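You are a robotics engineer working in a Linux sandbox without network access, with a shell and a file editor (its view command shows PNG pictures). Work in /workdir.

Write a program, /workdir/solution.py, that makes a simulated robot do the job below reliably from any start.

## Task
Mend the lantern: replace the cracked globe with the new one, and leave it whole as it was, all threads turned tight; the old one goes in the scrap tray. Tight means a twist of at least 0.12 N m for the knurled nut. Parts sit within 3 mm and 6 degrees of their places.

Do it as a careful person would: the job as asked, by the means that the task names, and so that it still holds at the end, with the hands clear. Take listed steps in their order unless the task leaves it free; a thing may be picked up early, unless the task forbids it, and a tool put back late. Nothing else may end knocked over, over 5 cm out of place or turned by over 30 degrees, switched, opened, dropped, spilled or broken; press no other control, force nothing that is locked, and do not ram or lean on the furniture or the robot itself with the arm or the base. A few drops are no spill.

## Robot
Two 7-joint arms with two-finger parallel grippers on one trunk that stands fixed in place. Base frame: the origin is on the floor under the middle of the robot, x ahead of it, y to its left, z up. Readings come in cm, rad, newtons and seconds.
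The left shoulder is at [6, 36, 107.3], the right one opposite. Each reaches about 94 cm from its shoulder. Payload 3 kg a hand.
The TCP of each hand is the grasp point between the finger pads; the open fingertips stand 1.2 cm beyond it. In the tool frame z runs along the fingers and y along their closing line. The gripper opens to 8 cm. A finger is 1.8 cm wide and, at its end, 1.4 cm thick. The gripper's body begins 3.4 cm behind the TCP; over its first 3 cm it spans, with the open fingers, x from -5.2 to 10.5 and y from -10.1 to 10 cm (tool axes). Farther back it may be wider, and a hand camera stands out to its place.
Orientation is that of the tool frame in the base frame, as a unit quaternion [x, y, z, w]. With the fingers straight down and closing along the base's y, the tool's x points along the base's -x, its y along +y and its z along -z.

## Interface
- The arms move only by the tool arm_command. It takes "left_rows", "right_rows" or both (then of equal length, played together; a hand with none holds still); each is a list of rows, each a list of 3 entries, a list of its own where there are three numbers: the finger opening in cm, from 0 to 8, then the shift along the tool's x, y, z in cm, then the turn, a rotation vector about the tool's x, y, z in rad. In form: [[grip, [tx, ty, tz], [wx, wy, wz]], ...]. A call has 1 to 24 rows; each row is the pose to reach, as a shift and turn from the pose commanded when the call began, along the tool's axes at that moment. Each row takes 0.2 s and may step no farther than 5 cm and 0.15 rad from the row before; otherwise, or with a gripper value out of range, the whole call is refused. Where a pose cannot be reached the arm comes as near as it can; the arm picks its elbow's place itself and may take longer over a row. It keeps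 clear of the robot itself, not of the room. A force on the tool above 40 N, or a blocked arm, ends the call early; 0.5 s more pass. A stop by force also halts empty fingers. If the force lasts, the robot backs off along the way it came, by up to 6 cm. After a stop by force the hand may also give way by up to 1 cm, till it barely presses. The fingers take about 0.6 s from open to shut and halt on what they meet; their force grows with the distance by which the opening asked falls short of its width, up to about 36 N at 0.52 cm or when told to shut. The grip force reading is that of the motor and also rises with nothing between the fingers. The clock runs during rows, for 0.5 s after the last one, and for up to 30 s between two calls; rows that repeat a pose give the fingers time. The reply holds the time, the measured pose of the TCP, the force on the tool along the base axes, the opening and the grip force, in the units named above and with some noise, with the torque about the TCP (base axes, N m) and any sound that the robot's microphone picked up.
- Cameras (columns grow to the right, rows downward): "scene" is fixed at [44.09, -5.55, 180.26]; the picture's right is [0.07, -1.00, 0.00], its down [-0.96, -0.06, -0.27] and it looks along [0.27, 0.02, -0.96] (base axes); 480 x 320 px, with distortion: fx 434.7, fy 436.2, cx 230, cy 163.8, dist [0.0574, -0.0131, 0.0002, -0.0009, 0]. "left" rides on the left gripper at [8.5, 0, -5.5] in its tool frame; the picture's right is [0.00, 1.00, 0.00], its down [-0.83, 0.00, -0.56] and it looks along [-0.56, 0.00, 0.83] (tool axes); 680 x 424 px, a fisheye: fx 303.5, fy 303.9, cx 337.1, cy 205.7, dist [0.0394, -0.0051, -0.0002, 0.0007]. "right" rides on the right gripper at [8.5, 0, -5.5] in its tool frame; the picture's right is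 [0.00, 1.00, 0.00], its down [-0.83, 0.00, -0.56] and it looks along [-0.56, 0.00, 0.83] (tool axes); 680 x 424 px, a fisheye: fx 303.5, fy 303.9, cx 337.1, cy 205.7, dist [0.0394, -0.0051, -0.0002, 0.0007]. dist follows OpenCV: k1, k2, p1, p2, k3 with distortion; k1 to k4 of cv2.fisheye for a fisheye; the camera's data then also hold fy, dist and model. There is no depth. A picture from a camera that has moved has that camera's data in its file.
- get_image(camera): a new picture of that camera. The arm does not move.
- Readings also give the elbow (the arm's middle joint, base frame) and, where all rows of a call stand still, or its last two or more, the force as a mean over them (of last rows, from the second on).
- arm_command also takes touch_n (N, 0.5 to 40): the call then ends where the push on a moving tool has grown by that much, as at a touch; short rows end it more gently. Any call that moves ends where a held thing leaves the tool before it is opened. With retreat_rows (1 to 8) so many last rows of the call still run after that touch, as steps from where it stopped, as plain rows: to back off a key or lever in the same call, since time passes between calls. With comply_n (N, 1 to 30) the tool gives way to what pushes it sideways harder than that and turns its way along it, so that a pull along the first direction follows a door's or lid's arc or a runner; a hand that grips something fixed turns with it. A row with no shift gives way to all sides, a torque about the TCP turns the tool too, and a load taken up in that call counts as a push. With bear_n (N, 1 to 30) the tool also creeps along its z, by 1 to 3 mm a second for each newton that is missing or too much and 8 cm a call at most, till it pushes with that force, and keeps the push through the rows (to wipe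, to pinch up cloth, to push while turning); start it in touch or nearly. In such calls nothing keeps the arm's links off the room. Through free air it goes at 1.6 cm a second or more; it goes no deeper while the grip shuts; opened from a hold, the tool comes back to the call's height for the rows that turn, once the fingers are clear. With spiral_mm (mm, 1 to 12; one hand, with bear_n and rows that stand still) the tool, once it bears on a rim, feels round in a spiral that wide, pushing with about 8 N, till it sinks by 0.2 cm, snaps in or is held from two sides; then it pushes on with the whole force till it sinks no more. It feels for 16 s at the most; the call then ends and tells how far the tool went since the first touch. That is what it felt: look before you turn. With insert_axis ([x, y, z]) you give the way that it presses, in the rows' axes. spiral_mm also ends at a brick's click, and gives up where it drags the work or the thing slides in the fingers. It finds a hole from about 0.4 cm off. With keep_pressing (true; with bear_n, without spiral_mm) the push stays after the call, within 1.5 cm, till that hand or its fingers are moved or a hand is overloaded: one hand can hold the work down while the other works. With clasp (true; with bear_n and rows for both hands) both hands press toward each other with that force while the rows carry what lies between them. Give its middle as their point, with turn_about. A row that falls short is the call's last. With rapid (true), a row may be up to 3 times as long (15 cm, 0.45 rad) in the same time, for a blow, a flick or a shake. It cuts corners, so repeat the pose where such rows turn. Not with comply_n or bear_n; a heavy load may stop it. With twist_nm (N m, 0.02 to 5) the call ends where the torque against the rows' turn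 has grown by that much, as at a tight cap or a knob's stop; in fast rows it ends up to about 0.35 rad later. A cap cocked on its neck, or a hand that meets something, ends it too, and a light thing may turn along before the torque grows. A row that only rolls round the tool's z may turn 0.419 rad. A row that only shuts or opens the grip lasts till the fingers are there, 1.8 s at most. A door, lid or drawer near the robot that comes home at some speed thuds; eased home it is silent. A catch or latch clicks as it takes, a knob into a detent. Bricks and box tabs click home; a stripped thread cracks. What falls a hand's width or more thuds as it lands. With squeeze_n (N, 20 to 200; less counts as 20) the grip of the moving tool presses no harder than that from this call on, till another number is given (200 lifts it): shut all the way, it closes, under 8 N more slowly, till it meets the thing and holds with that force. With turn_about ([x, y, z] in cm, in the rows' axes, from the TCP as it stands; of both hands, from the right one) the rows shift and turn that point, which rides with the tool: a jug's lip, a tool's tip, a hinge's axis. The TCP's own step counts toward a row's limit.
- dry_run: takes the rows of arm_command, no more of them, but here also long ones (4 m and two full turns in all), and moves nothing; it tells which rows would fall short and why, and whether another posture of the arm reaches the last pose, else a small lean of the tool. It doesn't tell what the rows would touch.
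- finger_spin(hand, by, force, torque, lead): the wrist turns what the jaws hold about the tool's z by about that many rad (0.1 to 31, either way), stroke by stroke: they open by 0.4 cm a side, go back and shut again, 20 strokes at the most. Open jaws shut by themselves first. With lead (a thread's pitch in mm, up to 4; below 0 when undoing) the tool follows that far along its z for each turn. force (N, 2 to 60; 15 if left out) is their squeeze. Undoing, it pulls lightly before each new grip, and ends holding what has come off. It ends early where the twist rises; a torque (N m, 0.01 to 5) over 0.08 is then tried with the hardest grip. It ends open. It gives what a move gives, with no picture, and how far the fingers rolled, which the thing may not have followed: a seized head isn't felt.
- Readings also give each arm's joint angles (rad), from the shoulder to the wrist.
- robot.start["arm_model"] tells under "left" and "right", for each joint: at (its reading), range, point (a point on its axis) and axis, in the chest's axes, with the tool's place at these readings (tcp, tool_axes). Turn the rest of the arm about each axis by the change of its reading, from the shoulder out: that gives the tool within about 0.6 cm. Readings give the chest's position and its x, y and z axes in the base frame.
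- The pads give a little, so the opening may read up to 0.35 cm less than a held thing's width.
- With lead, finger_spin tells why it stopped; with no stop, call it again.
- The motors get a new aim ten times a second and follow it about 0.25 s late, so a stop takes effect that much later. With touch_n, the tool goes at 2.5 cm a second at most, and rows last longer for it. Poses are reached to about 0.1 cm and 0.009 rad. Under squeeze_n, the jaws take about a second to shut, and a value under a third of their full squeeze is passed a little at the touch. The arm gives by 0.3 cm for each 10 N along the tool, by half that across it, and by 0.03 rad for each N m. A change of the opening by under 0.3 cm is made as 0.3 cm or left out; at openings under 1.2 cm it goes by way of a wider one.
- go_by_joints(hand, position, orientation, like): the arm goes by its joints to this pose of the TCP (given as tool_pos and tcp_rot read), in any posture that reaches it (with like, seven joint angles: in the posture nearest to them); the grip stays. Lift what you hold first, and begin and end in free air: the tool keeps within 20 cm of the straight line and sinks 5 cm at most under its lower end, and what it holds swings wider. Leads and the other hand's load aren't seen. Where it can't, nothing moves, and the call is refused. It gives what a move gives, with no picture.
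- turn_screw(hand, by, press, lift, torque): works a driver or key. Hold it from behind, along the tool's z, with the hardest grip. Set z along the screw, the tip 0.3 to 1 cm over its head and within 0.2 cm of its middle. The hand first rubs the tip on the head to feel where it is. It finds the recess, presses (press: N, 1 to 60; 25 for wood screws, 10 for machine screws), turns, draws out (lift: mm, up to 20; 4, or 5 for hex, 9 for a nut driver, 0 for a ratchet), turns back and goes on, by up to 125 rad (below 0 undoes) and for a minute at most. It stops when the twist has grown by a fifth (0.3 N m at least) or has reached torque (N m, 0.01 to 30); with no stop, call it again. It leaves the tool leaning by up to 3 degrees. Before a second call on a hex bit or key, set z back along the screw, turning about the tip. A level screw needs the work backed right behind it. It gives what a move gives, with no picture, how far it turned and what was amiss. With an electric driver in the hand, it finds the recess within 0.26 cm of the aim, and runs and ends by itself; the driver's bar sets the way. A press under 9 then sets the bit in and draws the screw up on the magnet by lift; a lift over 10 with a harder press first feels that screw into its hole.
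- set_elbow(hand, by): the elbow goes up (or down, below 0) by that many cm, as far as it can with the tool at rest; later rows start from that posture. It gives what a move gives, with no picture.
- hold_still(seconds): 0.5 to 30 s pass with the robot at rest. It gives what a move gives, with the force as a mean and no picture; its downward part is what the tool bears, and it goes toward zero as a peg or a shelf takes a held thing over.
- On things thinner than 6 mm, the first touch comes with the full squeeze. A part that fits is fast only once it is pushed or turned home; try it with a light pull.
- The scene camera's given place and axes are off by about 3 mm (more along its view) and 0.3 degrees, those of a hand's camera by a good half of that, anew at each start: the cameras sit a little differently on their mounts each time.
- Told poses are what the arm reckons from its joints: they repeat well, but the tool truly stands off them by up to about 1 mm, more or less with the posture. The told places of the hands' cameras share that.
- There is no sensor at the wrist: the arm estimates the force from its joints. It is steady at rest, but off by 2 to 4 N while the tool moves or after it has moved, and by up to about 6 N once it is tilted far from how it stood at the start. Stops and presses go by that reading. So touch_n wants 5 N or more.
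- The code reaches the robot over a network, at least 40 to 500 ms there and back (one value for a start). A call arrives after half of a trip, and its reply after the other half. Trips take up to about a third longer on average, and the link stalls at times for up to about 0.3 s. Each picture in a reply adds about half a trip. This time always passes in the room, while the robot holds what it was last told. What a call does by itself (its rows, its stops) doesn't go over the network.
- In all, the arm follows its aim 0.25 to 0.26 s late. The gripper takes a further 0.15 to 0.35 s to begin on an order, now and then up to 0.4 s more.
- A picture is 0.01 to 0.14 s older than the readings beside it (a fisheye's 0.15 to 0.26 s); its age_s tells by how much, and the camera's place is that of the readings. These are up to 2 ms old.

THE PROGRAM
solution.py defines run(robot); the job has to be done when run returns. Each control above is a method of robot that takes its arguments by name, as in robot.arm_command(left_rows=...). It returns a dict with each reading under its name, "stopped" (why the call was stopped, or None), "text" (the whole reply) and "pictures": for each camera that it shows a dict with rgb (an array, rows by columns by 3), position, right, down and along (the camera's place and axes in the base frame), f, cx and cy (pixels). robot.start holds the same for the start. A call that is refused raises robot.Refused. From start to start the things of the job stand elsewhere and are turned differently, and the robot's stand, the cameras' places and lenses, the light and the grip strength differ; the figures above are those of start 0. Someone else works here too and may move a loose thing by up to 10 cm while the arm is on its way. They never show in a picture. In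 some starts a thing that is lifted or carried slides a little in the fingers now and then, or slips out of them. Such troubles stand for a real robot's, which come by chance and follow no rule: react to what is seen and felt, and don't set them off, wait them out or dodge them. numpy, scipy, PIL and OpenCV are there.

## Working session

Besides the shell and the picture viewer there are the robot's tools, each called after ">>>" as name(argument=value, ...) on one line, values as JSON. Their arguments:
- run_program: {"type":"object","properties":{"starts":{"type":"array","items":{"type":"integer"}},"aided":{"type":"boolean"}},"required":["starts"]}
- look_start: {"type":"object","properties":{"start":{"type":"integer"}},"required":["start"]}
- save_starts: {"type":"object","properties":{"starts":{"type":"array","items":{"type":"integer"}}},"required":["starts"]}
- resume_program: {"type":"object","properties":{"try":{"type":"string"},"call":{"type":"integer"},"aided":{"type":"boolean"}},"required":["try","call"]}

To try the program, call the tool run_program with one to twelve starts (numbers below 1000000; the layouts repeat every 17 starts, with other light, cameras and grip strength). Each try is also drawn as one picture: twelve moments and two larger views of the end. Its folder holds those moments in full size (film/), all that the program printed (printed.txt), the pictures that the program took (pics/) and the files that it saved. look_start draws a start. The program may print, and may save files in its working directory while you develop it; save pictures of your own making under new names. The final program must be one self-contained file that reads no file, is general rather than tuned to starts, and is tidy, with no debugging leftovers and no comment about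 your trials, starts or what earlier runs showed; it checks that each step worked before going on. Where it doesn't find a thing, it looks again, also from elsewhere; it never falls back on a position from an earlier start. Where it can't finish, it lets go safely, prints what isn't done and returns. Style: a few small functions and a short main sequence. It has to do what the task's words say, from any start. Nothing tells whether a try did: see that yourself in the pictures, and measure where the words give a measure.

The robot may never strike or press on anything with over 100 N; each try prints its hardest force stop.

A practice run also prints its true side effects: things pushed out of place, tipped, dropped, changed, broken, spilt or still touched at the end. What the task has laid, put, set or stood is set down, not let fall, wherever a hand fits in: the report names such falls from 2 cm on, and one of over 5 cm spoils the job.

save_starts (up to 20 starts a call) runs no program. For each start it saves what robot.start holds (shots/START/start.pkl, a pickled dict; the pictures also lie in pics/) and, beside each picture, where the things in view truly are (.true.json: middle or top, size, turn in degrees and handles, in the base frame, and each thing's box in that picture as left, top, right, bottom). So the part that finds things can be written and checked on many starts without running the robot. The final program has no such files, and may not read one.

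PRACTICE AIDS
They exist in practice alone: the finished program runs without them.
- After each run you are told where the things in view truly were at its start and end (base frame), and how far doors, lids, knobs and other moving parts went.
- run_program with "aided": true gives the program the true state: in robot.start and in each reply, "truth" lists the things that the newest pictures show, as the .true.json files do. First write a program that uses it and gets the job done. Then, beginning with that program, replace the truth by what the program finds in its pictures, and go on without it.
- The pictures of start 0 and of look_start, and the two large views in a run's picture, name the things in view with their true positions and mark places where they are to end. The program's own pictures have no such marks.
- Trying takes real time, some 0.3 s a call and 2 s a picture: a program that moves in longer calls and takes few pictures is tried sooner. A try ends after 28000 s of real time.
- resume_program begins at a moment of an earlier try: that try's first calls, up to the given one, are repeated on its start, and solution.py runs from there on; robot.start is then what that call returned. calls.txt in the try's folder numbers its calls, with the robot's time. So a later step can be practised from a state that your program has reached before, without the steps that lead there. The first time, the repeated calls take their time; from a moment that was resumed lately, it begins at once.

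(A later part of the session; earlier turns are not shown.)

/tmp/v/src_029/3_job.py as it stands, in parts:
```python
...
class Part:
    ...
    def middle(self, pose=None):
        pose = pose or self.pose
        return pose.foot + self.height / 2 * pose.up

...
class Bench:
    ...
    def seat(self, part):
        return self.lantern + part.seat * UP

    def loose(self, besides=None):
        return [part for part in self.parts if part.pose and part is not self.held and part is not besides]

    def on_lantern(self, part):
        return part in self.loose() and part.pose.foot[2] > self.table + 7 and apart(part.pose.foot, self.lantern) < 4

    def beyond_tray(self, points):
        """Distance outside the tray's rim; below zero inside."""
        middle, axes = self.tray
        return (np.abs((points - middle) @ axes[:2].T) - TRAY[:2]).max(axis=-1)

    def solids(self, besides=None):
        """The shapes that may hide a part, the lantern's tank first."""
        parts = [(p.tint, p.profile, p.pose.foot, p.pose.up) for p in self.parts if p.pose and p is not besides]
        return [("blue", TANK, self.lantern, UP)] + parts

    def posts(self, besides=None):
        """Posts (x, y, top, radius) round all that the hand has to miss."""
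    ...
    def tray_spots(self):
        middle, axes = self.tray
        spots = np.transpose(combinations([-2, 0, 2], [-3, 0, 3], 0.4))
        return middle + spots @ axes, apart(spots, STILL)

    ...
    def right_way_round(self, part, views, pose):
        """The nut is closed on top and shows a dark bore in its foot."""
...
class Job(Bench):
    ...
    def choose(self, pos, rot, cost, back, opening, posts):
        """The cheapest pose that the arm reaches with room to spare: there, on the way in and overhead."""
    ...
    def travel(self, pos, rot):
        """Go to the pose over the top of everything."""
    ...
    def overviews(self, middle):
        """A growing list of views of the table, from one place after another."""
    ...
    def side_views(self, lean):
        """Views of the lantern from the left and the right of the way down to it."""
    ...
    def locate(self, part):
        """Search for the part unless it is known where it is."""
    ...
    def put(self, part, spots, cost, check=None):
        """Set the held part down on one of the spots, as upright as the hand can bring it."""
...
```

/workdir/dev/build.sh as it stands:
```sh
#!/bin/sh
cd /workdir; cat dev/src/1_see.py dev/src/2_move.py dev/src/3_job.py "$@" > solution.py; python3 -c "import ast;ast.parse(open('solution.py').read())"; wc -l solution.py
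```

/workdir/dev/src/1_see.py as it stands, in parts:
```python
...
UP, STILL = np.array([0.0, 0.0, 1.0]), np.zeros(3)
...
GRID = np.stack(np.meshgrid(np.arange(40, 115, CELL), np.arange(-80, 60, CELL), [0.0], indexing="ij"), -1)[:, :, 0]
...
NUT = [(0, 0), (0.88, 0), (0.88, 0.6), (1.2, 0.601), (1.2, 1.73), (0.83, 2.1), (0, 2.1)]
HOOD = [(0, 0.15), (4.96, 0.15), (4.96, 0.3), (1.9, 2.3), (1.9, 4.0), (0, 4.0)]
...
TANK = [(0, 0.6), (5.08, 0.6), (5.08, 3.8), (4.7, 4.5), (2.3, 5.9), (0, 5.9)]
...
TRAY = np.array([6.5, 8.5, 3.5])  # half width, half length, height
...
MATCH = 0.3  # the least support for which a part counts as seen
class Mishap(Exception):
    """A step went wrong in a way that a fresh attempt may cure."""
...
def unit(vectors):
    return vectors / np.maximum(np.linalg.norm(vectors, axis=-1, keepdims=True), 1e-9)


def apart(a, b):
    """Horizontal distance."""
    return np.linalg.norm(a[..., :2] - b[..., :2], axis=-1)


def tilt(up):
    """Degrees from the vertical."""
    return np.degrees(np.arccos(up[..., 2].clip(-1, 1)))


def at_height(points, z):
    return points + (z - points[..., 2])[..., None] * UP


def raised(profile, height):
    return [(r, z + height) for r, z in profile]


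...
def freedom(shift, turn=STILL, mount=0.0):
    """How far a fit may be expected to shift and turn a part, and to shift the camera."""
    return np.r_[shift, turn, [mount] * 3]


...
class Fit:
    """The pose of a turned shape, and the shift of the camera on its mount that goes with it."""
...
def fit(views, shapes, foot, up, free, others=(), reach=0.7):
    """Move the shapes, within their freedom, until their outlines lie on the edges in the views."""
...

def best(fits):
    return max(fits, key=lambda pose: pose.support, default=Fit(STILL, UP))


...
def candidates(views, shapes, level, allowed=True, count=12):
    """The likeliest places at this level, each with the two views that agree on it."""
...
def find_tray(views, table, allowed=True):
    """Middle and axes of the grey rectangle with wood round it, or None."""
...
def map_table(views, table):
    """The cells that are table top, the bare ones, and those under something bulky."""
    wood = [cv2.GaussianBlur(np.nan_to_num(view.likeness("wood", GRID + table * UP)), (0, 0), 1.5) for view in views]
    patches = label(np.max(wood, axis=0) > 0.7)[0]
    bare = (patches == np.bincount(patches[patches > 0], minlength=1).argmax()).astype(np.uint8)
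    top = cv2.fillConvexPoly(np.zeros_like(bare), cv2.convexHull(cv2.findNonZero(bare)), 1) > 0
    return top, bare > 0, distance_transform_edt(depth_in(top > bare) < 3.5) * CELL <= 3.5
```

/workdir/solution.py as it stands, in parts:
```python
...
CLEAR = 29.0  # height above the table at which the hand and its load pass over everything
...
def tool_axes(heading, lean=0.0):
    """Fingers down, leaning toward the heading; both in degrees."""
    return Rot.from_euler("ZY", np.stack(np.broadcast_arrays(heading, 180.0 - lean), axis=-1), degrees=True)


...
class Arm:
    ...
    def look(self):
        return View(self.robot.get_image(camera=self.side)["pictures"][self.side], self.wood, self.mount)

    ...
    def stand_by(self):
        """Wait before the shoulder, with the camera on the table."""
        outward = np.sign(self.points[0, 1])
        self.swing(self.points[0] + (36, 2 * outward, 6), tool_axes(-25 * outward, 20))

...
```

```bash
cd /workdir/dev; cat -n src/3_job.py | sed -n 1,260p
```

```text
     1	
     2	
     3	# ---------------------------------------------------------------- the parts and where they are
     4	
     5	@dataclass(eq=False)
     6	class Part:
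     7	    name: str
     8	    tint: str
     9	    profile: list
    10	    seat: float  # height of its foot above the table when it sits on the lantern
    11	    grip: float  # height of the grasp above its foot
    12	    width: float  # what the fingers read on it
    13	    lean: float  # of the hand that takes it to and from the lantern
    14	    pauses: tuple  # heights above the seat at which the aim is corrected
    15	    rests: tuple  # tilts at which it can lie on the table
    16	    pose: Fit = None
    17	
    18	    def __post_init__(self):
    19	        self.radius, self.height = np.max(self.profile, axis=0)
    20	        self.shapes = [(self.tint, self.profile)]
    21	        self.standoff, self.opening = 8 + self.lean / 7.5, min(8.0, self.width + 2.6)
    22	
    23	    def middle(self, pose=None):
    24	        pose = pose or self.pose
    25	        return pose.foot + self.height / 2 * pose.up
    26	
    27	    def underside(self, up):
    28	        """Height of the lowest point above the foot when the part's axis points this way."""
    29	        return np.min([z * up[..., 2] - r * np.sin(np.radians(tilt(up))) for r, z in self.profile], axis=0)
    30	
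    31	
    32	class Bench:
    33	    """What is known of the table and the things on it."""
    34	
    35	    def __init__(self):
    36	        self.nut = Part("nut", "brass", NUT, 19.6, 1.65, 2.4, 0, (3.0, 1.6), (0, 50, 90, 139, 180))
    37	        self.hood = Part("hood", "blue", HOOD, 15.6, 3.7, 3.75, 0, (5.8,), (0,))
    38	        self.old = Part("cracked globe", "soot", GLOBE, 8.9, 6.3, 5.7, 45, (), (0, 90))
    39	        self.new = Part("new globe", "glass", GLOBE, 8.9, 6.3, 5.7, 45, (12.5, 6.5, 2.0), (0, 90))
    40	        self.parts = self.nut, self.hood, self.old, self.new
    41	        self.table = self.lantern = self.tray = self.held = self.top = self.bare = self.bulky = None
    42	
    43	    def seat(self, part):
    44	        return self.lantern + part.seat * UP
    45	
    46	    def loose(self, besides=None):
    47	        return [part for part in self.parts if part.pose and part is not self.held and part is not besides]
    48	
    49	    def on_lantern(self, part):
    50	        return part in self.loose() and part.pose.foot[2] > self.table + 7 and apart(part.pose.foot, self.lantern) < 4
    51	
    52	    def beyond_tray(self, points):
    53	        """Distance outside the tray's rim; below zero inside."""
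    54	        middle, axes = self.tray
    55	        return (np.abs((points - middle) @ axes[:2].T) - TRAY[:2]).max(axis=-1)
    56	
    57	    def solids(self, besides=None):
    58	        """The shapes that may hide a part, the lantern's tank first."""
    59	        parts = [(p.tint, p.profile, p.pose.foot, p.pose.up) for p in self.parts if p.pose and p is not besides]
    60	        return [("blue", TANK, self.lantern, UP)] + parts
    61	
    62	    def posts(self, besides=None):
    63	        """Posts (x, y, top, radius) round all that the hand has to miss."""
    64	        at_lantern = besides is not None and (besides is self.held or self.on_lantern(besides))
    65	        cells = at_height(GRID, self.table)
    66	        rim = cells[np.abs(self.beyond_tray(cells) + 0.3) < CELL / 2][::2]
    67	        tall = self.bulky & (depth_in(self.bulky) < 1) & (self.beyond_tray(cells) > 4.5)
    68	        posts = [np.r_[point + TRAY[2] * UP, 0.4] for point in rim] + [np.r_[point + 24 * UP, 0.5] for point in cells[tall][::4]]
    69	        for part in self.loose(besides):
    70	            if not (at_lantern and self.on_lantern(part)):
    71	                posts.append(np.r_[part.middle() + part.height / 2 * UP, part.radius + tilt(part.pose.up).clip(0, 90) / 90])
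    72	        return posts if at_lantern else posts + list(np.r_[self.lantern, 0] + LANTERN)
    73	
    74	    def free_spots(self, *arms):
    75	        """The best places to put a part down, and what each costs: roomy, near the hands and within their reach."""
    76	        room = np.minimum(depth_in(self.bare), apart(GRID, self.lantern) - 6)
    77	        for part in self.loose():
    78	            room = np.minimum(room, apart(GRID, part.middle()) - part.radius)
    79	        cost = sum(apart(GRID, arm.pos) / 8 + (apart(GRID, arm.points[0]) - 74).clip(0) for arm in arms)
    80	        cost = np.where(room > 7, cost + (14 - room).clip(0), np.inf)[::8, ::8].ravel()
    81	        best = np.argsort(cost)[:14]
    82	        return at_height(GRID[::8, ::8].reshape(-1, 3)[best], self.table), cost[best]
    83	
    84	    def tray_spots(self):
    85	        middle, axes = self.tray
    86	        spots = np.transpose(combinations([-2, 0, 2], [-3, 0, 3], 0.4))
    87	        return middle + spots @ axes, apart(spots, STILL)
    88	
    89	    def find_lantern(self, views):
    90	        """Fit the lantern, with what sits on it, to the views; search the table if it has gone from its place."""
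    91	        seated = [part for part in self.parts if self.on_lantern(part)]
    92	        shapes, free = [("blue", TANK), ("brass", ROD)], freedom([1, 1, 0.02])
    93	        pose = fit(views, shapes, self.lantern, UP, free, self.solids()[1:])
    94	        if pose.support < MATCH:
    95	            fits = [fit(two, shapes[:1], foot, UP, free, reach=1.0)
    96	                    for _, foot, two in candidates(views, shapes[:1], self.table, self.top, 4)]
    97	            pose = max(fits + [pose], key=lambda each: each.support)
    98	        if pose.support < MATCH:
    99	            raise Mishap("the lantern is not to be seen")
   100	        for part in seated:
   101	            part.pose.foot = part.pose.foot + pose.foot - self.lantern
   102	        self.lantern = pose.foot
   103	
   104	    def guesses(self, part, views):
   105	        """Where the part may be, on the lantern or on the table, the likeliest first."""
   106	        heights = () if part is self.new and self.on_lantern(self.old) else (0, 2)
   107	        fits = [self.resting_pose(part, views, self.seat(part) + (part.height / 2 + high) * UP) for high in heights]
   108	        allowed = np.where(self.beyond_tray(GRID) < 4, part is not self.new, ~self.bulky) & self.top & (GRID[..., 0] < 105)
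   109	        for _, foot, two in candidates(views, part.shapes, self.table, allowed & (apart(GRID, self.lantern) > 5)):
   110	            pose = self.resting_pose(part, two, foot + part.height / 2 * UP)
   111	            if apart(part.middle(pose), self.lantern) > 4 + part.radius:
   112	                fits.append(pose)
   113	        return sorted((each for each in fits if each.support > 0.6 * MATCH), key=lambda each: -each.support)
   114	
   115	    def resting_pose(self, part, views, middle):
   116	        """The best of all the ways in which the part can lie there; a tilted one counts for less, being one of many."""
   117	        others = self.solids(part)
   118	        if middle[2] > self.table + 7:
   119	            return fit(views, part.shapes, middle - part.height / 2 * UP, UP, freedom([0.3, 0.3, 1], [0.05, 0.05, 0]), others)
   120	
   121	        def best_of(starts):
   122	            free, reach = freedom([1, 1, 0.1], [0, 0, 0.5]), min(0.6 * part.radius, 1.7)
   123	            fits = [fit(views, part.shapes, foot, up, free, others, reach) for foot, up in starts]
   124	            return max(fits, key=lambda pose: pose.support * self.right_way_round(part, views, pose) - 0.02 * pose.up[0])
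   125	
   126	        level = self.table + 0.4 * (self.beyond_tray(middle) < 0)
   127	        angles = [(azimuth, rest) for rest in part.rests for azimuth in (range(0, 360, 45) if rest % 180 else [0])]
   128	        ups = Rot.from_euler("ZY", angles, degrees=True).apply(UP)
   129	        pose = best_of((at_height(middle - part.height / 2 * up, level - part.underside(up)), up) for up in ups)
   130	        if 20 < tilt(pose.up) < 160:
   131	            along = part.height * pose.up * (1, 1, 0)
   132	            pose = best_of((pose.foot + share * along, pose.up) for share in np.linspace(-0.5, 0.5, 7))
   133	            pose.support *= 0.7
   134	        return pose
   135	
   136	    def right_way_round(self, part, views, pose):
   137	        """The nut is closed on top and shows a dark bore in its foot."""
   138	        for view in views if part is self.nut else ():
   139	            facing = unit(view.eye - pose.foot) @ pose.up
   140	            end = pose.foot + (facing > 0) * part.height * pose.up
   141	            across = 0.6 * spokes(pose.up, view.eye - end)
   142	            middle, *ring = view.colours(end + np.vstack([STILL, across, -across]))[:, 0]
   143	            if abs(facing) > 0.6 and (middle < np.median(ring) - 0.35) != (facing < 0):
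   144	                return False
   145	        return True
   146	
   147	
   148	# ---------------------------------------------------------------- the work
   149	
   150	class Job(Bench):
   151	    def __init__(self, robot):
   152	        super().__init__()
   153	        self.robot, self.right, self.left = robot, Arm(robot, "right"), Arm(robot, "left")
   154	        self.arm, self.idle = self.right, self.left
   155	        self.hold = self.as_taken = None  # the held part's pose in the tool frame, now and when the fingers shut
   156	        self.held_width = None
   157	
   158	    def choose(self, pos, rot, cost, back, opening, posts):
   159	        """The cheapest pose that the arm reaches with room to spare: there, on the way in and overhead."""
   160	        joints = None
   161	        for at in (pos, pos - back * rot.apply(UP), at_height(pos, np.maximum(pos[:, 2], self.table + CLEAR))):
   162	            joints, reached, points = self.arm.solve(at, rot, joints)
   163	            cost = np.where(reached, cost, np.inf) + crowding(at, rot, opening, points, posts, self.table)
   164	            cost += 4 * (0.1 - joints[:, 5]).clip(0) + 4 * (0.8 - joints[:, 3]).clip(0)
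   165	        best = np.argmin(cost)
   166	        if np.isinf(cost[best]):
   167	            raise OutOfReach(f"there is no free way for the {self.arm.side} hand")
   168	        return best
   169	
   170	    def go(self, pos, rot=None, step=4.0, **options):
   171	        rot = self.arm.rot if rot is None else rot
   172	        stopped = self.arm.move(pos, rot, step, **options)
   173	        self.check_hold()
   174	        if stopped or not self.arm.is_at(pos, rot):
   175	            raise Mishap(stopped or "the arm fell short")
   176	
   177	    def check_hold(self):
   178	        if self.held and self.arm.width < self.held_width - 0.7:
   179	            part, self.held = self.held, None
   180	            raise Mishap(f"the {part.name} slipped out of the fingers")
   181	
   182	    def rise(self, step=4.0):
   183	        """Go straight up to the height of travel; a stretched arm has to draw in to get there."""
   184	        arm, ceiling = self.arm, self.table + CLEAR
   185	        for inward in (0, 0.2, 0.4):
   186	            if arm.pos[2] > ceiling - 0.5:
   187	                return
   188	            stopped = arm.move(at_height(arm.pos + inward * (arm.free_air - arm.pos), ceiling), step=step)
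   189	            self.check_hold()
   190	            if stopped:
   191	                raise Mishap(stopped)
   192	
   193	    def travel(self, pos, rot):
   194	        """Go to the pose over the top of everything."""
   195	        arm, ceiling = self.arm, self.table + CLEAR
   196	        over = at_height(pos, max(pos[2], ceiling))
   197	        self.rise()
   198	        arm.swing(over, rot)
   199	        self.check_hold()
   200	        if not arm.is_at(over, rot) or arm.is_cramped():
   201	            arm.relax(ceiling + 3)
   202	            arm.swing(over, rot)
   203	            self.go(over, rot)
   204	        if not arm.is_at(pos, rot):
   205	            self.go(pos, rot, touch_n=10)
   206	
   207	    # ------------------------------------------------------------ looking
   208	
   209	    def overviews(self, middle):
   210	        """A growing list of views of the table, from one place after another."""
   211	        views = []
   212	        for x, y, heading in ((-12, 10, 5), (-14, -12, -5), (-16, 26, 0), (-14, -32, 0), (-2, -26, 50), (-10, 10, -60)):
   213	            with suppress(Mishap):
   214	                self.travel(middle + (x, y, CLEAR + 4), tool_axes(heading, 10))
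   215	            views.append(self.arm.look())
   216	            if len(views) > 1:
   217	                yield views
   218	
   219	    def close_views(self, part, point):
   220	        """Views of the point from three sides."""
   221	        heading, lean, farther = combinations(HEADINGS, [0, 15, 30, 45], [0, 10])
   222	        rot, views = tool_axes(heading, lean), []
   223	        pos = point - (7 + 2.5 * part.radius + farther)[:, None] * rot.apply(UP)
   224	        cost = np.abs(heading) / 90 + np.abs(lean - 15 - part.lean / 3) / 20 + farther
   225	        for _ in range(3):
   226	            best = self.choose(pos, rot, cost, 0, self.arm.opening, self.posts() + [np.r_[point + 4 * UP, 4]])
   227	            self.travel(pos[best], rot[best])
   228	            views.append(self.arm.look())
   229	            cost = cost + 10 * np.exp(-(((heading - heading[best]) / 50) ** 2))
   230	        return views
   231	
   232	    def side_views(self, lean):
   233	        """Views of the lantern from the left and the right of the way down to it."""
   234	        views, rot = [], tool_axes(HEADINGS, lean)
   235	        for side in (9, -9):
   236	            pos = at_height(self.lantern + rot.apply([0, side, -4]), self.table + CLEAR)
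   237	            best = self.choose(pos, rot, (HEADINGS / 45) ** 2, 0, self.arm.opening, self.posts())
   238	            self.travel(pos[best], rot[best])
   239	            views.append(self.arm.look())
   240	        if self.held:
   241	            self.in_hand(views[-1])
   242	        self.find_lantern(views)
   243	        return views
   244	
   245	    def locate(self, part):
   246	        """Search for the part unless it is known where it is."""
   247	        tried = []
   248	        for views in self.overviews(self.lantern) if part.pose is None else ():
   249	            self.find_lantern(views)
   250	            for middle in map(part.middle, self.guesses(part, views)):
   251	                if all(np.linalg.norm(middle - other) > 2.5 for other in tried):
   252	                    tried.append(middle)
   253	                    with suppress(Mishap):
   254	                        pose = self.resting_pose(part, self.close_views(part, middle), middle)
   255	                        if pose.support > MATCH:
   256	                            part.pose = pose
   257	                            return
   258	        if part.pose is None:
   259	            raise Mishap(f"the {part.name} is not to be seen")
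   260	
```

```bash
cd /workdir/dev; cat -n src/3_job.py | sed -n 261,600p; cat aid2.py; cat sum.sh
```

```text
   261	    def track(self, part, leeway):
   262	        """Take a fresh look at a part that should be where it was."""
   263	        was, views = part.pose, [self.arm.look()]
   264	        pose = fit(views, part.shapes, was.foot, was.up, freedom([0.5, 0.5, 0.05], [0, 0, 0.05]), self.solids(part))
   265	        if pose.support < MATCH or apart(pose.foot, was.foot) > leeway or not self.right_way_round(part, views, pose):
   266	            raise Mishap(f"the {part.name} is not where it was")
   267	        part.pose = pose
   268	
   269	    def in_hand(self, view=None):
   270	        """See how the held part sits in the fingers; it may have slid down in them."""
   271	        arm, part, views = self.arm, self.held, [view or self.arm.look()]
   272	        up = arm.rot.apply(self.as_taken.up)
   273	        foot = arm.pos + arm.rot.apply(part.middle(self.hold)) - part.height / 2 * up
   274	        fits = [fit(views, part.shapes, foot - slide * UP, up, freedom([0.3] * 3, [0.04] * 3)) for slide in (0, 0.7, 1.4)]
   275	        pose = max(fits, key=lambda each: each.support)
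   276	        if pose.support < MATCH:
   277	            raise Mishap(f"the {part.name} is not to be seen in the fingers")
   278	        part.pose, self.hold = pose, self.in_tool_frame(pose)
   279	
   280	    def in_tool_frame(self, pose):
   281	        return Fit(*self.arm.rot.inv().apply([pose.foot - self.arm.pos, pose.up]))
   282	
   283	    def survey(self):
   284	        """Find the lantern, gauge the camera against it, and map the table with the tray and the new globe."""
   285	        arm, whole = self.arm, [("blue", raised(HOOD, self.hood.seat)), ("brass", raised(NUT, self.nut.seat)), ("blue", TANK)]
   286	        views, shoulder = [arm.first_view, self.left.first_view], arm.points[0]
   287	        self.left.stand_by()
   288	        self.table = shoulder[2] - 26
   289	        for more in chain([[]], self.overviews(at_height(shoulder + (64, 20, 0), self.table))):
   290	            guesses = [guess for z in shoulder[2] - np.arange(26, 41, 1.5) for guess in candidates(views + more, whole, z, count=1)]
   291	            fits = [fit(two, whole, foot, UP, freedom([1, 1, 1]), reach=1.0) for _, foot, two in guesses]
   292	            pose = max(fits, key=lambda each: each.support, default=Fit(STILL, UP))
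   293	            if pose.support > MATCH:
   294	                break
   295	        else:
   296	            raise Mishap("the lantern is not to be seen")
   297	        self.table, arm.mount, views = pose.foot[2], STILL, []
   298	        for heading, lean, back in ((-50, 0, 11), (40, 0, 9), (130, 0, 11), (30, 20, 14), (-20, 45, 16)):
   299	            rot = tool_axes(heading, lean)
   300	            self.travel(pose.foot + 20 * UP - back * rot.apply(UP), rot)
   301	            views.append(arm.look())
   302	        for reach in (0.7, 0.4):
   303	            pose = fit(views, whole, pose.foot, UP, freedom([1, 1, 1], mount=0.2), reach=reach)
   304	        if pose.support < MATCH:
   305	            raise Mishap("the lantern is not where it was")
   306	        self.lantern, self.table, arm.mount = pose.foot, pose.foot[2], pose.mount
   307	        for part in (self.nut, self.hood, self.old):
   308	            part.pose = Fit(self.seat(part), UP)
   309	        for more in self.overviews(self.lantern):
   310	            self.tray = find_tray(more, self.table)
   311	            if self.tray:
   312	                self.top, self.bare, self.bulky = map_table(views + more, self.table)
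   313	                self.bulky &= apart(GRID, self.lantern) > 8
   314	                return
   315	        raise Mishap("the scrap tray is not to be seen")
   316	
   317	    # ------------------------------------------------------------ handling
   318	
   319	    def grasp_point(self, part, rot):
   320	        pos = part.pose.foot + part.grip * part.pose.up - part.lean / 150 * rot.apply(UP)
   321	        return at_height(pos, np.maximum(pos[..., 2], self.table + LOWEST + 0.4 * (self.beyond_tray(pos) < 0)))
   322	
   323	    def grasp(self, part):
   324	        """Shut the fingers on the part: in the grip that suits the lantern, or else in one that can stand it up."""
   325	        arm, up = self.arm, part.pose.up
   326	        turned = np.degrees(np.arctan2(up[1], up[0])) % 10 * (tilt(up) > 20)
   327	        heading, lean = combinations(HEADINGS + turned, [part.lean] if self.on_lantern(part) else LEANS)
   328	        rot = tool_axes(heading, lean)
   329	        held_up = rot.inv().apply(up)
   330	        skew, tilts = np.abs(held_up[:, 1]), np.array([tilt(tool_axes(0, each).apply(held_up)) for each in LEANS])
   331	        widths = part.width * np.sqrt(1 - skew.clip(0, 1) ** 2) + part.height * skew
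   332	        cost = (np.abs(heading) / 45) ** 2 / 2 + tilts.min(axis=0) / 2 + 20 * np.minimum(skew, 1 - skew)
   333	        cost += 25 * (tilts[LEANS == part.lean][0] > 10) + np.where(widths < part.opening - 1, 0, np.inf)
   334	        best = self.choose(self.grasp_point(part, rot), rot, cost, part.standoff, part.opening, self.posts(part))
   335	        rot, arm.opening = rot[best], part.opening
   336	        self.travel(self.grasp_point(part, rot) - part.standoff * rot.apply(UP), rot)
   337	        for back, leeway in ((0.4 * part.standoff, 2.0), (0.0, 1.0), (0.0, 0.7)):
   338	            self.track(part, leeway)
   339	            self.go(self.grasp_point(part, rot) - back * rot.apply(UP), rot, 0.5, touch_n=7)
   340	        self.hold = self.as_taken = self.in_tool_frame(part.pose)
   341	        arm.grip(0)
   342	        if not min(part.width, part.height) - 0.5 < arm.width < widths[best] + 0.5:
   343	            raise Mishap(f"the fingers missed the {part.name}")
   344	
   345	    def take(self, part):
   346	        self.locate(part)
   347	        threaded = part is self.nut and self.on_lantern(part)
   348	        self.grasp(part)
   349	        if threaded:
   350	            self.unscrew()
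   351	        self.held, self.held_width = part, self.arm.width
   352	        self.go(self.arm.pos + 1.5 * UP, step=0.5)
   353	        self.rise(2.0)
   354	        self.in_hand()
   355	
   356	    def fetch(self, part):
   357	        """End up with a full grip on the part that suits the lantern, by way of the table if need be."""
   358	        for _ in range(6):
   359	            if not self.held:
   360	                self.take(part)
   361	            slid = np.linalg.norm(part.middle(self.hold) - part.middle(self.as_taken))
   362	            if self.arm is self.left:
   363	                self.change_to(self.right)
   364	            elif slid > 0.7 or tilt(tool_axes(0, part.lean).apply(self.hold.up)) > 3.5:
   365	                self.put(part, *self.free_spots(self.arm))
   366	            else:
   367	                return
   368	        raise Mishap(f"the {part.name} does not sit right in the fingers")
   369	
   370	    def let_go(self, part):
   371	        self.held = None
   372	        self.arm.grip(part.opening)
   373	        self.arm.move(self.arm.pos - part.standoff * self.arm.rot.apply(UP), step=2.0)
   374	
   375	    def put(self, part, spots, cost, check=None):
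   376	        """Set the held part down on one of the spots, as upright as the hand can bring it."""
   377	        spot, heading, lean = combinations(range(len(spots)), HEADINGS[::2], LEANS)
   378	        rot = tool_axes(heading, lean)
   379	
   380	        def tool_point(rot, spot):
   381	            foot, up = rot.apply(self.hold.foot), rot.apply(self.hold.up)
   382	            return at_height(spot - foot, spot[..., 2] + np.maximum(LOWEST, -foot[..., 2] - part.underside(up)))
   383	
   384	        up = rot.apply(self.hold.up)
   385	        cost = cost[spot] + np.abs(heading - 10) / 30 + tilt(up) / 2 + (tilt(up) > 25) * (25 + 10 * unit(up * (1, 1, 0))[:, 0])
   386	        best = self.choose(tool_point(rot, spots[spot]), rot, cost, part.standoff, part.opening, self.posts())
   387	        rot, spot = rot[best], spots[spot[best]]
   388	        self.travel(at_height(tool_point(rot, spot), self.table + CLEAR), rot)
   389	        if check:
   390	            check(spot)
   391	        self.go(tool_point(rot, spot) + 4.5 * UP, rot, touch_n=10)
   392	        self.in_hand()
   393	        pos = tool_point(rot, spot)
   394	        self.go(pos + 1.2 * UP, rot, 0.5, touch_n=7)
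   395	        touched = self.arm.move(pos - 0.7 * UP, rot, 0.15, touch_n=5)
   396	        self.check_hold()
   397	        if not touched or self.arm.pos[2] > pos[2] + 0.7:
   398	            raise Mishap(f"the {part.name} did not meet the table")
   399	        self.let_go(part)
   400	        part.pose = Fit(spot, UP) if tilt(up[best]) < 25 else None
   401	        if part.pose:
   402	            self.track(part, 1.5)
   403	
   404	    def insert(self, part):
   405	        """Lower the held part along the rod until it sits."""
   406	        self.side_views(part.lean)
   407	        arm, rot = self.arm, tool_axes(HEADINGS, part.lean)
   408	        cost = ((HEADINGS - 100 * (part is self.nut)) / 45) ** 2
   409	        best = self.choose(self.seat(part) - rot.apply(self.hold.foot), rot, cost, part.standoff, part.opening, self.posts(part))
   410	        rot = rot[best]
   411	        self.travel(at_height(self.seat(part) - rot.apply(self.hold.foot), self.table + CLEAR), rot)
   412	        for height in part.pauses + part.pauses[-1:]:
   413	            self.in_hand()
   414	            pos = self.seat(part) - rot.apply(self.hold.foot)
   415	            self.go(pos + height * UP, rot, 0.5, touch_n=6)
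   416	        proud = 1.2 if part is self.nut else 0.45
   417	        touched = arm.move(pos - 0.8 * UP, rot, 0.25, touch_n=5)
   418	        if arm.pos[2] > pos[2] + proud:
   419	            arm.play([(STILL, STILL)] * 6, bear_n=4, spiral_mm=5, insert_axis=arm.rot.inv().apply(-UP).tolist())
   420	        self.check_hold()
   421	        if not touched or arm.pos[2] > pos[2] + proud:
   422	            raise Mishap(f"the {part.name} did not go home")
   423	
   424	    def comes_free(self, turn):
   425	        """Turn the nut under a slight push, then pull lightly: does it follow the hand while the hood stays behind?"""
   426	        arm, hood = self.arm, self.hood
   427	        arm.advance(0.1)
   428	        if arm.roll(turn) or arm.width < self.nut.width - 0.5:
   429	            raise Mishap("the nut does not turn freely")
   430	        start, before = arm.pos, fit([arm.look()], hood.shapes, hood.pose.foot, UP, freedom([0.5, 0.5, 0.05]))
   431	        arm.advance(-0.55)
   432	        after = fit([arm.look()], hood.shapes, before.foot, UP, freedom([0.2, 0.2, 0.5]))
   433	        if (arm.pos - start)[2] - (after.foot - before.foot)[2] > 0.2:
   434	            return True
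   435	        arm.advance(0.45)
   436	        return False
   437	
   438	    def pressed_roll(self, angle):
   439	        """Press on the nut, so that the lantern does not turn along, and turn it; the push stays."""
   440	        self.arm.roll(angle, 0.065, wait=6, bear_n=10)
   441	
   442	    def unscrew(self):
   443	        """Undo the nut stroke by stroke, and end up holding it."""
   444	        arm, pos, (low, high) = self.arm, self.arm.pos, self.arm.limits[:, 6]
   445	        self.pressed_roll(-0.8)
   446	        arm.advance(-0.25)
   447	        for _ in range(14):
   448	            stroke = arm.joints[6] - low - 0.3
   449	            if self.comes_free(-stroke):
   450	                return
   451	            pos = pos + PITCH * stroke / (2 * np.pi) * UP
   452	            arm.grip(self.nut.width + 1.4)
   453	            arm.roll(high - arm.joints[6])
   454	            arm.move(pos)
   455	            arm.grip(0)
   456	        raise Mishap("the nut does not come off")
   457	
   458	    def spin_until(self, angle, torque):
   459	        """Turn the nut clockwise; true if it resists with that twist."""
   460	        stopped = self.arm.note(self.robot.finger_spin(hand=self.arm.side, by=angle, lead=10 * PITCH, torque=torque))
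   461	        if stopped and "twist" not in stopped:
   462	            raise Mishap(stopped)
   463	        return bool(stopped)
   464	
   465	    def screw_down(self):
   466	        """Start the held nut on its thread and run it down onto the hood."""
   467	        self.held = None
   468	        if self.comes_free(self.arm.limits[1, 6] - 0.3 - self.arm.joints[6]):
   469	            self.held = self.nut
   470	            raise Mishap("the nut has not caught its thread")
   471	        if not any(self.spin_until(31, 0.09) for _ in range(5)):
   472	            raise Mishap("the nut does not get down to the hood")
   473	
   474	    def sits_right(self, part):
   475	        """Look from two sides whether the part is level on its seat."""
   476	        if not self.on_lantern(part):
   477	            return False
   478	        views = self.side_views(20)
   479	        pose = fit(views, part.shapes, self.seat(part), UP, freedom([0.3, 0.3, 0.5], [0.03, 0.03, 0]), self.solids(part))
   480	        part.pose = pose if pose.support > MATCH else None
   481	        return bool(part.pose) and np.abs(pose.foot - self.seat(part)).max() < 0.5 and tilt(pose.up) < 5
   482	
   483	    # ------------------------------------------------------------ the steps; each may be begun again after a mishap
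   484	
   485	    def park(self, part):
   486	        self.locate(part)
   487	        if self.on_lantern(part):
   488	            self.take(part)
   489	        if self.held:
   490	            self.put(part, *self.free_spots(self.arm))
   491	
   492	    def scrap(self, part):
   493	        def check_tray(spot):
   494	            self.tray = find_tray([self.idle.look()], self.table, apart(GRID, self.tray[0]) < 11) or self.tray
   495	            if self.beyond_tray(spot) > -3:
   496	                raise Mishap("the scrap tray is not where it was")
   497	
   498	        self.locate(part)
   499	        if self.held or self.beyond_tray(part.middle()) > -2:
   500	            if not self.held:
   501	                self.take(part)
   502	            self.put(part, *self.tray_spots(), check_tray)
   503	
   504	    def install(self, part):
   505	        self.locate(part)
   506	        if not self.sits_right(part):
   507	            self.fetch(part)
   508	            self.insert(part)
   509	            if part is self.nut:
   510	                self.screw_down()
   511	            self.let_go(part)
   512	            if not self.sits_right(part):
   513	                raise Mishap(f"the {part.name} does not sit right")
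   514	
   515	    def tighten(self, nut):
   516	        self.locate(nut)
   517	        self.grasp(nut)
   518	        self.pressed_roll(0.45)
   519	        if not self.spin_until(0.5, 0.14):
   520	            raise Mishap("the nut is still loose")
   521	        self.let_go(nut)
   522	
   523	    def withdraw(self, *next_arm):
   524	        """Lay down whatever is held, where the next arm can reach it, and take the hand away from the work."""
   525	        if self.held:
   526	            self.put(self.held, *self.free_spots(self.arm, *next_arm))
   527	        self.rise()
   528	        self.arm.stand_by()
   529	
   530	    def change_to(self, arm):
   531	        if arm is self.idle:
   532	            self.withdraw(arm)
   533	            self.arm, self.idle = self.idle, self.arm
   534	
   535	    def attempt(self, step, *parts):
   536	        """Do the step; after a mishap, draw back, look afresh and begin it again."""
   537	        arm = self.right
   538	        for _ in range(8):
   539	            try:
   540	                self.change_to(arm)
   541	                step(*parts)
   542	                return True
   543	            except OutOfReach as mishap:
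   544	                print(f"{step.__name__}: {mishap}")
   545	                arm = self.idle
   546	            except (Mishap, self.robot.Refused) as mishap:
   547	                print(f"{step.__name__}: {mishap}")
   548	                arm = self.right
   549	                for part in () if self.held else parts:
   550	                    self.let_go(part)
   551	                    part.pose = None
   552	        return False
   553	
   554	
   555	def run(robot):
   556	    job = Job(robot)
   557	    steps = [("find the lantern and the scrap tray", job.survey),
   558	             ("find the new globe", job.locate, job.new),
   559	             ("take the nut off", job.park, job.nut),
   560	             ("take the hood off", job.park, job.hood),
   561	             ("put the cracked globe in the scrap tray", job.scrap, job.old),
   562	             ("put the new globe in", job.install, job.new),
   563	             ("put the hood back", job.install, job.hood),
   564	             ("screw the nut on", job.install, job.nut),
   565	             ("tighten the nut", job.tighten, job.nut)]
   566	    while steps and job.attempt(*steps[0][1:]):
   567	        steps.pop(0)
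   568	    job.attempt(job.withdraw)
   569	    print("Not done: " + "; ".join(step[0] for step in steps) if steps else "The lantern is mended.")


import json, sys, builtins, time, traceback
VERBOSE = ()
NAMES = {'cracked globe': 'cracked globe', 'new globe': 'new globe', 'hood': 'lantern hood', 'nut': 'knurled nut'}
np.set_printoptions(precision=2, suppress=True, linewidth=250)
def print(*a):
    with open('out.txt', 'a') as f: builtins.print(f'{P.n}', *a, file=f)
def _where(k=2):
    f, out = sys._getframe(k), []
    while f:
        if f.f_code.co_name not in ('<lambda>', '<genexpr>', 'call', 'attempt', 'run', '_run', 'look', 'play', 'wrapped') and 'self' in f.f_locals: out.append(f.f_code.co_name)
        f = f.f_back
    return '/'.join(out[::-1])
class Proxy:
    def __init__(s, robot):
        s.r, s.start, s.Refused, s.n, s.T, s.job, s.t, s.force = robot, robot.start, robot.Refused, 0, {}, None, 0, None
        s.eat(robot.start)
    def eat(s, r):
        for t in r.get('truth') or []:
            if 'centre' in t: s.T[t['name']] = t
        s.t = r.get('time', s.t); s.force = r.get('right_force', s.force)
    def __getattr__(s, name):
        def call(**kw):
            r = getattr(s.r, name)(**kw); s.n += 1; s.eat(r)
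            if r.get('stopped') and 'as was asked' not in r['stopped']: print('STOP', _where(), r['stopped'][:150])
            snd = [l for l in r['text'].split('\n') if 'sound' in l.lower() or 'heard' in l.lower()]
            if snd: print('SOUND', _where(), snd)
            if VERBOSE and 'right_tool_pos' in r and any(v in _where() for v in VERBOSE): print('  ', _where().split('/', 1)[-1], r['right_tool_pos'], r['right_force'], r['right_torque'][2], r['right_width'], round(r['right_joint angles'][6], 2), bool(r['stopped']), _state())
            if name == 'go_by_joints': print('by joints', _where(), np.array(kw['position']), s.job.arm.joints, np.array(kw['like']))
            if name == 'finger_spin': print('spin', r.get('fingers rolled'), r['right_tool_pos'], _state())
            if kw.get('spiral_mm'): print('SPIRAL', s.job.arm.pos, r['right_tool_pos'])
            if name == 'get_image' and s.T:
                a = s.job.arm
                with open('log.jsonl', 'a') as f:
                    f.write(json.dumps(dict(n=s.n, cam=kw['camera'], tag=_where(), held=s.job.held and s.job.held.name, pos=a.pos.tolist(), rot=a.rot.as_quat().tolist(), width=a.width, T=s.T)) + '\n')
            return r
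        return call
def _state():
    if 'gas lantern' not in P.T: return ''
    L, N = P.T['gas lantern'], P.T['knurled nut']
    return f"L {L['centre']} {L['yaw']} {L['tilt']} N {N['centre']} {(N['yaw'] - L['yaw']) % 360} {N['tilt']}"
def _err(part, pose):
    if not pose: return 'none'
    m = pose.foot + part.height / 2 * pose.up; t = P.T.get(NAMES[part.name])
    return f"{m} tilt {tilt(pose.up):.1f} sup {pose.support:.2f}" + (f" err {m - t['centre']} true tilt {t['tilt']}" if t else '')
def _after(name, f):
    old = getattr(Job, name)
    def wrapped(self, *a, **k):
        r = old(self, *a, **k); f(self, r, *a); return r
    wrapped.__name__ = name; setattr(Job, name, wrapped)
def _hl(rot):
    y, z = rot.apply([0, 1, 0]), rot.apply(UP); h = np.arctan2(-y[0], y[1])
    return round(np.degrees(h)), round(np.degrees(np.arctan2(z[:2] @ [np.cos(h), np.sin(h)], -z[2])))
_after('track', lambda j, r, p, l: print('track', p.name, _err(p, p.pose)))
_after('in_hand', lambda j, r, *a: print('in_hand', _where(3).split('/')[-1], j.held.name, _err(j.held, j.held.pose), j.hold.foot))
_after('resting_pose', lambda j, r, p, v, m: len(v) == 3 and 'guesses' not in _where(3) and print('resting', p.name, m, '->', _err(p, r), r.up))
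_after('guesses', lambda j, r, p, v: print('guesses', p.name, len(v), [(g.foot.round(1).tolist(), round(float(g.support), 2)) for g in r[:4]]))
_after('choose', lambda j, r, pos, rot, *a: print('choose', _where(3).split('/')[-1], pos[r], _hl(rot[r])))
_after('find_lantern', lambda j, r, *a: print('lantern', j.lantern, 'err', j.lantern[:2] - P.T['gas lantern']['centre'][:2] if 'gas lantern' in P.T else ''))
_after('survey', lambda j, r: print('survey', j.lantern, j.arm.mount, j.tray[0], _state()))
_after('comes_free', lambda j, r, t: print('free', r, round(t, 2), 'rel %.2f' % ((FITS[-1][1] - FITS[-2][1])[2] - (FITS[-1][0].foot - FITS[-2][0].foot)[2]), FITS[-1][1] - FITS[-2][1], _state()))
FITS = []; _fit = fit
def fit(*a, **k):
    r = _fit(*a, **k); FITS.append((r, P.job.arm.pos)); return r
_after('pressed_roll', lambda j, r, a: print('pressed', a, _state()))
_after('sits_right', lambda j, r, p: r is not None and p.pose and j.on_lantern(p) and print('sits', p.name, r, p.pose.foot - j.seat(p), _err(p, p.pose)))
_after('insert', lambda j, r, p: print('inserted', p.name, j.arm.pos - (j.seat(p) - j.arm.rot.apply(j.hold.foot))))
def _elbow(j, r, pos, rot):
    want = j.arm.solve(pos[None], rot)[2][0, 3]
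    d = np.linalg.norm(j.arm.forward(j.arm.joints[None])[2][0, 3] - want)
    if d > 10: print('elbow off', _where(3), round(d), j.arm.joints)
_after('travel', _elbow)
_after('let_go', lambda j, r, p: print(f'let_go [{P.t:.0f}]', p.name))
_init = Job.__init__
def _new_init(job, robot):
    _init(job, robot); robot.job = job
Job.__init__ = _new_init
_run = run
def run(robot):
    global P
    P = Proxy(robot); t = time.process_time()
    try: _run(P)
    except Exception: print('CRASH', traceback.format_exc())
    print('END', P.t, 'cpu', round(time.process_time() - t), {n[:12]: (t['centre'], t.get('yaw'), t.get('tilt')) for n, t in P.T.items()})
#!/bin/bash
# sum.sh NNN
cd /workdir/runs
for d in $(ls -d $1_start* | sort -t t -k3 -n); do echo "== $d"; grep -E '^[0-9]+ (sits|inserted|[a-z_<>]+:|SPIRAL|SOUND|Not|The|by joints|elbow|CRASH|END)|STOP' $d/out.txt | grep -v 'twist at the wrist' | sed -e 's/ \[[-0-9. ]*\] tilt/ tilt/' -e 's/ true tilt.*//' -e "s/{'.*//" | cut -c1-${2:-150} | head -${3:-30}; done
```

```bash
cd /workdir/dev; python3 - <<'EOF'
p='src/1_see.py'; s=open(p).read()
s=s.replace("def best(fits):","def best_fit(fits):")
open(p,'w').write(s)
p='src/3_job.py'; s=open(p).read()
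def rep(a,b):
    global s
    assert s.count(a)==1,(s.count(a),a)
    s=s.replace(a,b)
rep('''        posts = [np.r_[point + TRAY[2] * UP, 0.4] for point in rim] + [np.r_[point + 24 * UP, 0.5] for point in cells[tall][::4]]
        for part in self.loose(besides):
            if not (at_lantern and self.on_lantern(part)):
                posts.append(np.r_[part.middle() + part.height / 2 * UP, part.radius + tilt(part.pose.up).clip(0, 90) / 90])
''','''        posts = [np.r_[point + TRAY[2] * UP, 0.4] for point in rim]
        posts += [np.r_[point + 24 * UP, 0.5] for point in cells[tall][::4]]
        for part in self.loose(besides):
            if not (at_lantern and self.on_lantern(part)):
                radius = part.radius + min(tilt(part.pose.up) / 90, 1)
                posts.append(np.r_[part.middle() + part.height / 2 * UP, radius])
''')
rep('''            fits = [fit(two, shapes[:1], foot, UP, free, reach=1.0)
                    for _, foot, two in candidates(views, shapes[:1], self.table, self.top, 4)]
            pose = max(fits + [pose], key=lambda each: each.support)
''','''            pose = best_fit(fit(two, shapes[:1], foot, UP, free, reach=1.0)
                            for foot, two in candidates(views, shapes[:1], self.table, self.top, 4))
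''')
rep('''        allowed = np.where(self.beyond_tray(GRID) < 4, part is not self.new, ~self.bulky) & self.top & (GRID[..., 0] < 105)
        for _, foot, two in candidates(views, part.shapes, self.table, allowed & (apart(GRID, self.lantern) > 5)):
''','''        allowed = np.where(self.beyond_tray(GRID) < 4, part is not self.new, ~self.bulky)
        allowed &= self.top & (GRID[..., 0] < 105) & (apart(GRID, self.lantern) > 5)
        for foot, two in candidates(views, part.shapes, self.table, allowed):
''')
rep('''        """The best of all the ways in which the part can lie there; a tilted one counts for less, being one of many."""
        others = self.solids(part)
        if middle[2] > self.table + 7:
            return fit(views, part.shapes, middle - part.height / 2 * UP, UP, freedom([0.3, 0.3, 1], [0.05, 0.05, 0]), others)

        def best_of(starts):
            free, reach = freedom([1, 1, 0.1], [0, 0, 0.5]), min(0.6 * part.radius, 1.7)
            fits = [fit(views, part.shapes, foot, up, free, others, reach) for foot, up in starts]
            return max(fits, key=lambda pose: pose.support * self.right_way_round(part, views, pose) - 0.02 * pose.up[0])
''','''        """The best of the ways in which the part can lie there; a tilted one counts for less, being one of many."""
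        others = self.solids(part)
        if middle[2] > self.table + 7:
            free = freedom([0.3, 0.3, 1], [0.05, 0.05, 0])
            return fit(views, part.shapes, middle - part.height / 2 * UP, UP, free, others)

        def best_of(starts):
            free, reach = freedom([1, 1, 0.1], [0, 0, 0.5]), min(0.6 * part.radius, 1.7)
            return max((fit(views, part.shapes, foot, up, free, others, reach) for foot, up in starts),
                       key=lambda pose: pose.support * self.right_way_round(part, views, pose) - 0.02 * pose.up[0])
''')
rep('''        for x, y, heading in ((-12, 10, 5), (-14, -12, -5), (-16, 26, 0), (-14, -32, 0), (-2, -26, 50), (-10, 10, -60)):
''','''        for x, y, heading in OUTLOOKS:
''')
rep('''# ---------------------------------------------------------------- the work

''','''# ---------------------------------------------------------------- the work

# Places (x, y, heading) relative to the lantern from which the table is searched.
OUTLOOKS = (-12, 10, 5), (-14, -12, -5), (-16, 26, 0), (-14, -32, 0), (-2, -26, 50), (-10, 10, -60)


''')
rep('''        fits = [fit(views, part.shapes, foot - slide * UP, up, freedom([0.3] * 3, [0.04] * 3)) for slide in (0, 0.7, 1.4)]
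        pose = max(fits, key=lambda each: each.support)
''','''        free = freedom([0.3] * 3, [0.04] * 3)
        pose = best_fit(fit(views, part.shapes, foot - slide * UP, up, free) for slide in (0, 0.7, 1.4))
''')
a=s.index("    def survey(self):"); b=s.index("    # ------------------------------------------------------------ handling")
s=s[:a]+'''    def spot_lantern(self, whole):
        """Roughly where the lantern's foot is, and with it the height of the table."""
        views, shoulder = [self.right.first_view, self.left.first_view], self.right.points[0]
        levels = shoulder[2] - np.arange(26, 41, 1.5)
        self.table = levels[0]
        for more in chain([[]], self.overviews(at_height(shoulder + (64, 20, 0), self.table))):
            pose = best_fit(fit(two, whole, foot, UP, freedom([1, 1, 1]), reach=1.0)
                            for level in levels for foot, two in candidates(views + more, whole, level, count=1))
            if pose.support > MATCH:
                return pose
        raise Mishap("the lantern is not to be seen")

    def survey(self):
        """Find the lantern, gauge the camera against it, and map the table with the tray on it."""
        whole = [("blue", raised(HOOD, self.hood.seat)), ("brass", raised(NUT, self.nut.seat)), ("blue", TANK)]
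        self.left.stand_by()
        arm, pose = self.arm, self.spot_lantern(whole)
        self.table, arm.mount, views = pose.foot[2], STILL, []
        for heading, lean, back in ((-50, 0, 11), (40, 0, 9), (130, 0, 11), (30, 20, 14), (-20, 45, 16)):
            rot = tool_axes(heading, lean)
            self.travel(pose.foot + 20 * UP - back * rot.apply(UP), rot)
            views.append(arm.look())
        for reach in (0.7, 0.4):
            pose = fit(views, whole, pose.foot, UP, freedom([1, 1, 1], mount=0.2), reach=reach)
        if pose.support < MATCH:
            raise Mishap("the lantern is not where it was")
        self.lantern, self.table, arm.mount = pose.foot, pose.foot[2], pose.mount
        for part in (self.nut, self.hood, self.old):
            part.pose = Fit(self.seat(part), UP)
        for more in self.overviews(self.lantern):
            self.tray = find_tray(more, self.table)
            if self.tray:
                self.top, self.bare, self.bulky = map_table(views + more, self.table)
                self.bulky &= apart(GRID, self.lantern) > 8
                return
        raise Mishap("the scrap tray is not to be seen")

'''+s[b:]
rep('''        cost = cost[spot] + np.abs(heading - 10) / 30 + tilt(up) / 2 + (tilt(up) > 25) * (25 + 10 * unit(up * (1, 1, 0))[:, 0])
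''','''        lying = (tilt(up) > 25) * (25 + 10 * unit(up * (1, 1, 0))[:, 0])
        cost = cost[spot] + np.abs(heading - 10) / 30 + tilt(up) / 2 + lying
''')
rep('''        best = self.choose(self.seat(part) - rot.apply(self.hold.foot), rot, cost, part.standoff, part.opening, self.posts(part))
        rot = rot[best]
        self.travel(at_height(self.seat(part) - rot.apply(self.hold.foot), self.table + CLEAR), rot)
''','''        pos = self.seat(part) - rot.apply(self.hold.foot)
        best = self.choose(pos, rot, cost, part.standoff, part.opening, self.posts(part))
        pos, rot = pos[best], rot[best]
        self.travel(at_height(pos, self.table + CLEAR), rot)
''')
rep('''        views = self.side_views(20)
        pose = fit(views, part.shapes, self.seat(part), UP, freedom([0.3, 0.3, 0.5], [0.03, 0.03, 0]), self.solids(part))
''','''        views, free = self.side_views(20), freedom([0.3, 0.3, 0.5], [0.03, 0.03, 0])
        pose = fit(views, part.shapes, self.seat(part), UP, free, self.solids(part))
''')
rep('''            self.put(part, *self.tray_spots(), check_tray)
''','''            self.put(part, *self.tray_spots(), check_tray)
            self.locate(part)
            if self.beyond_tray(part.middle()) > -2:
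                raise Mishap(f"the {part.name} is not in the scrap tray")
''')
open(p,'w').write(s)
EOF
./build.sh; awk 'length>120{print FILENAME": "FNR": "length}' src/*.py; python3 -m pyflakes ../solution.py 2>&1 | head; ./build.sh dev/aid2.py
```

```text
989 solution.py
python3.13: No module named pyflakes
1074 solution.py
```

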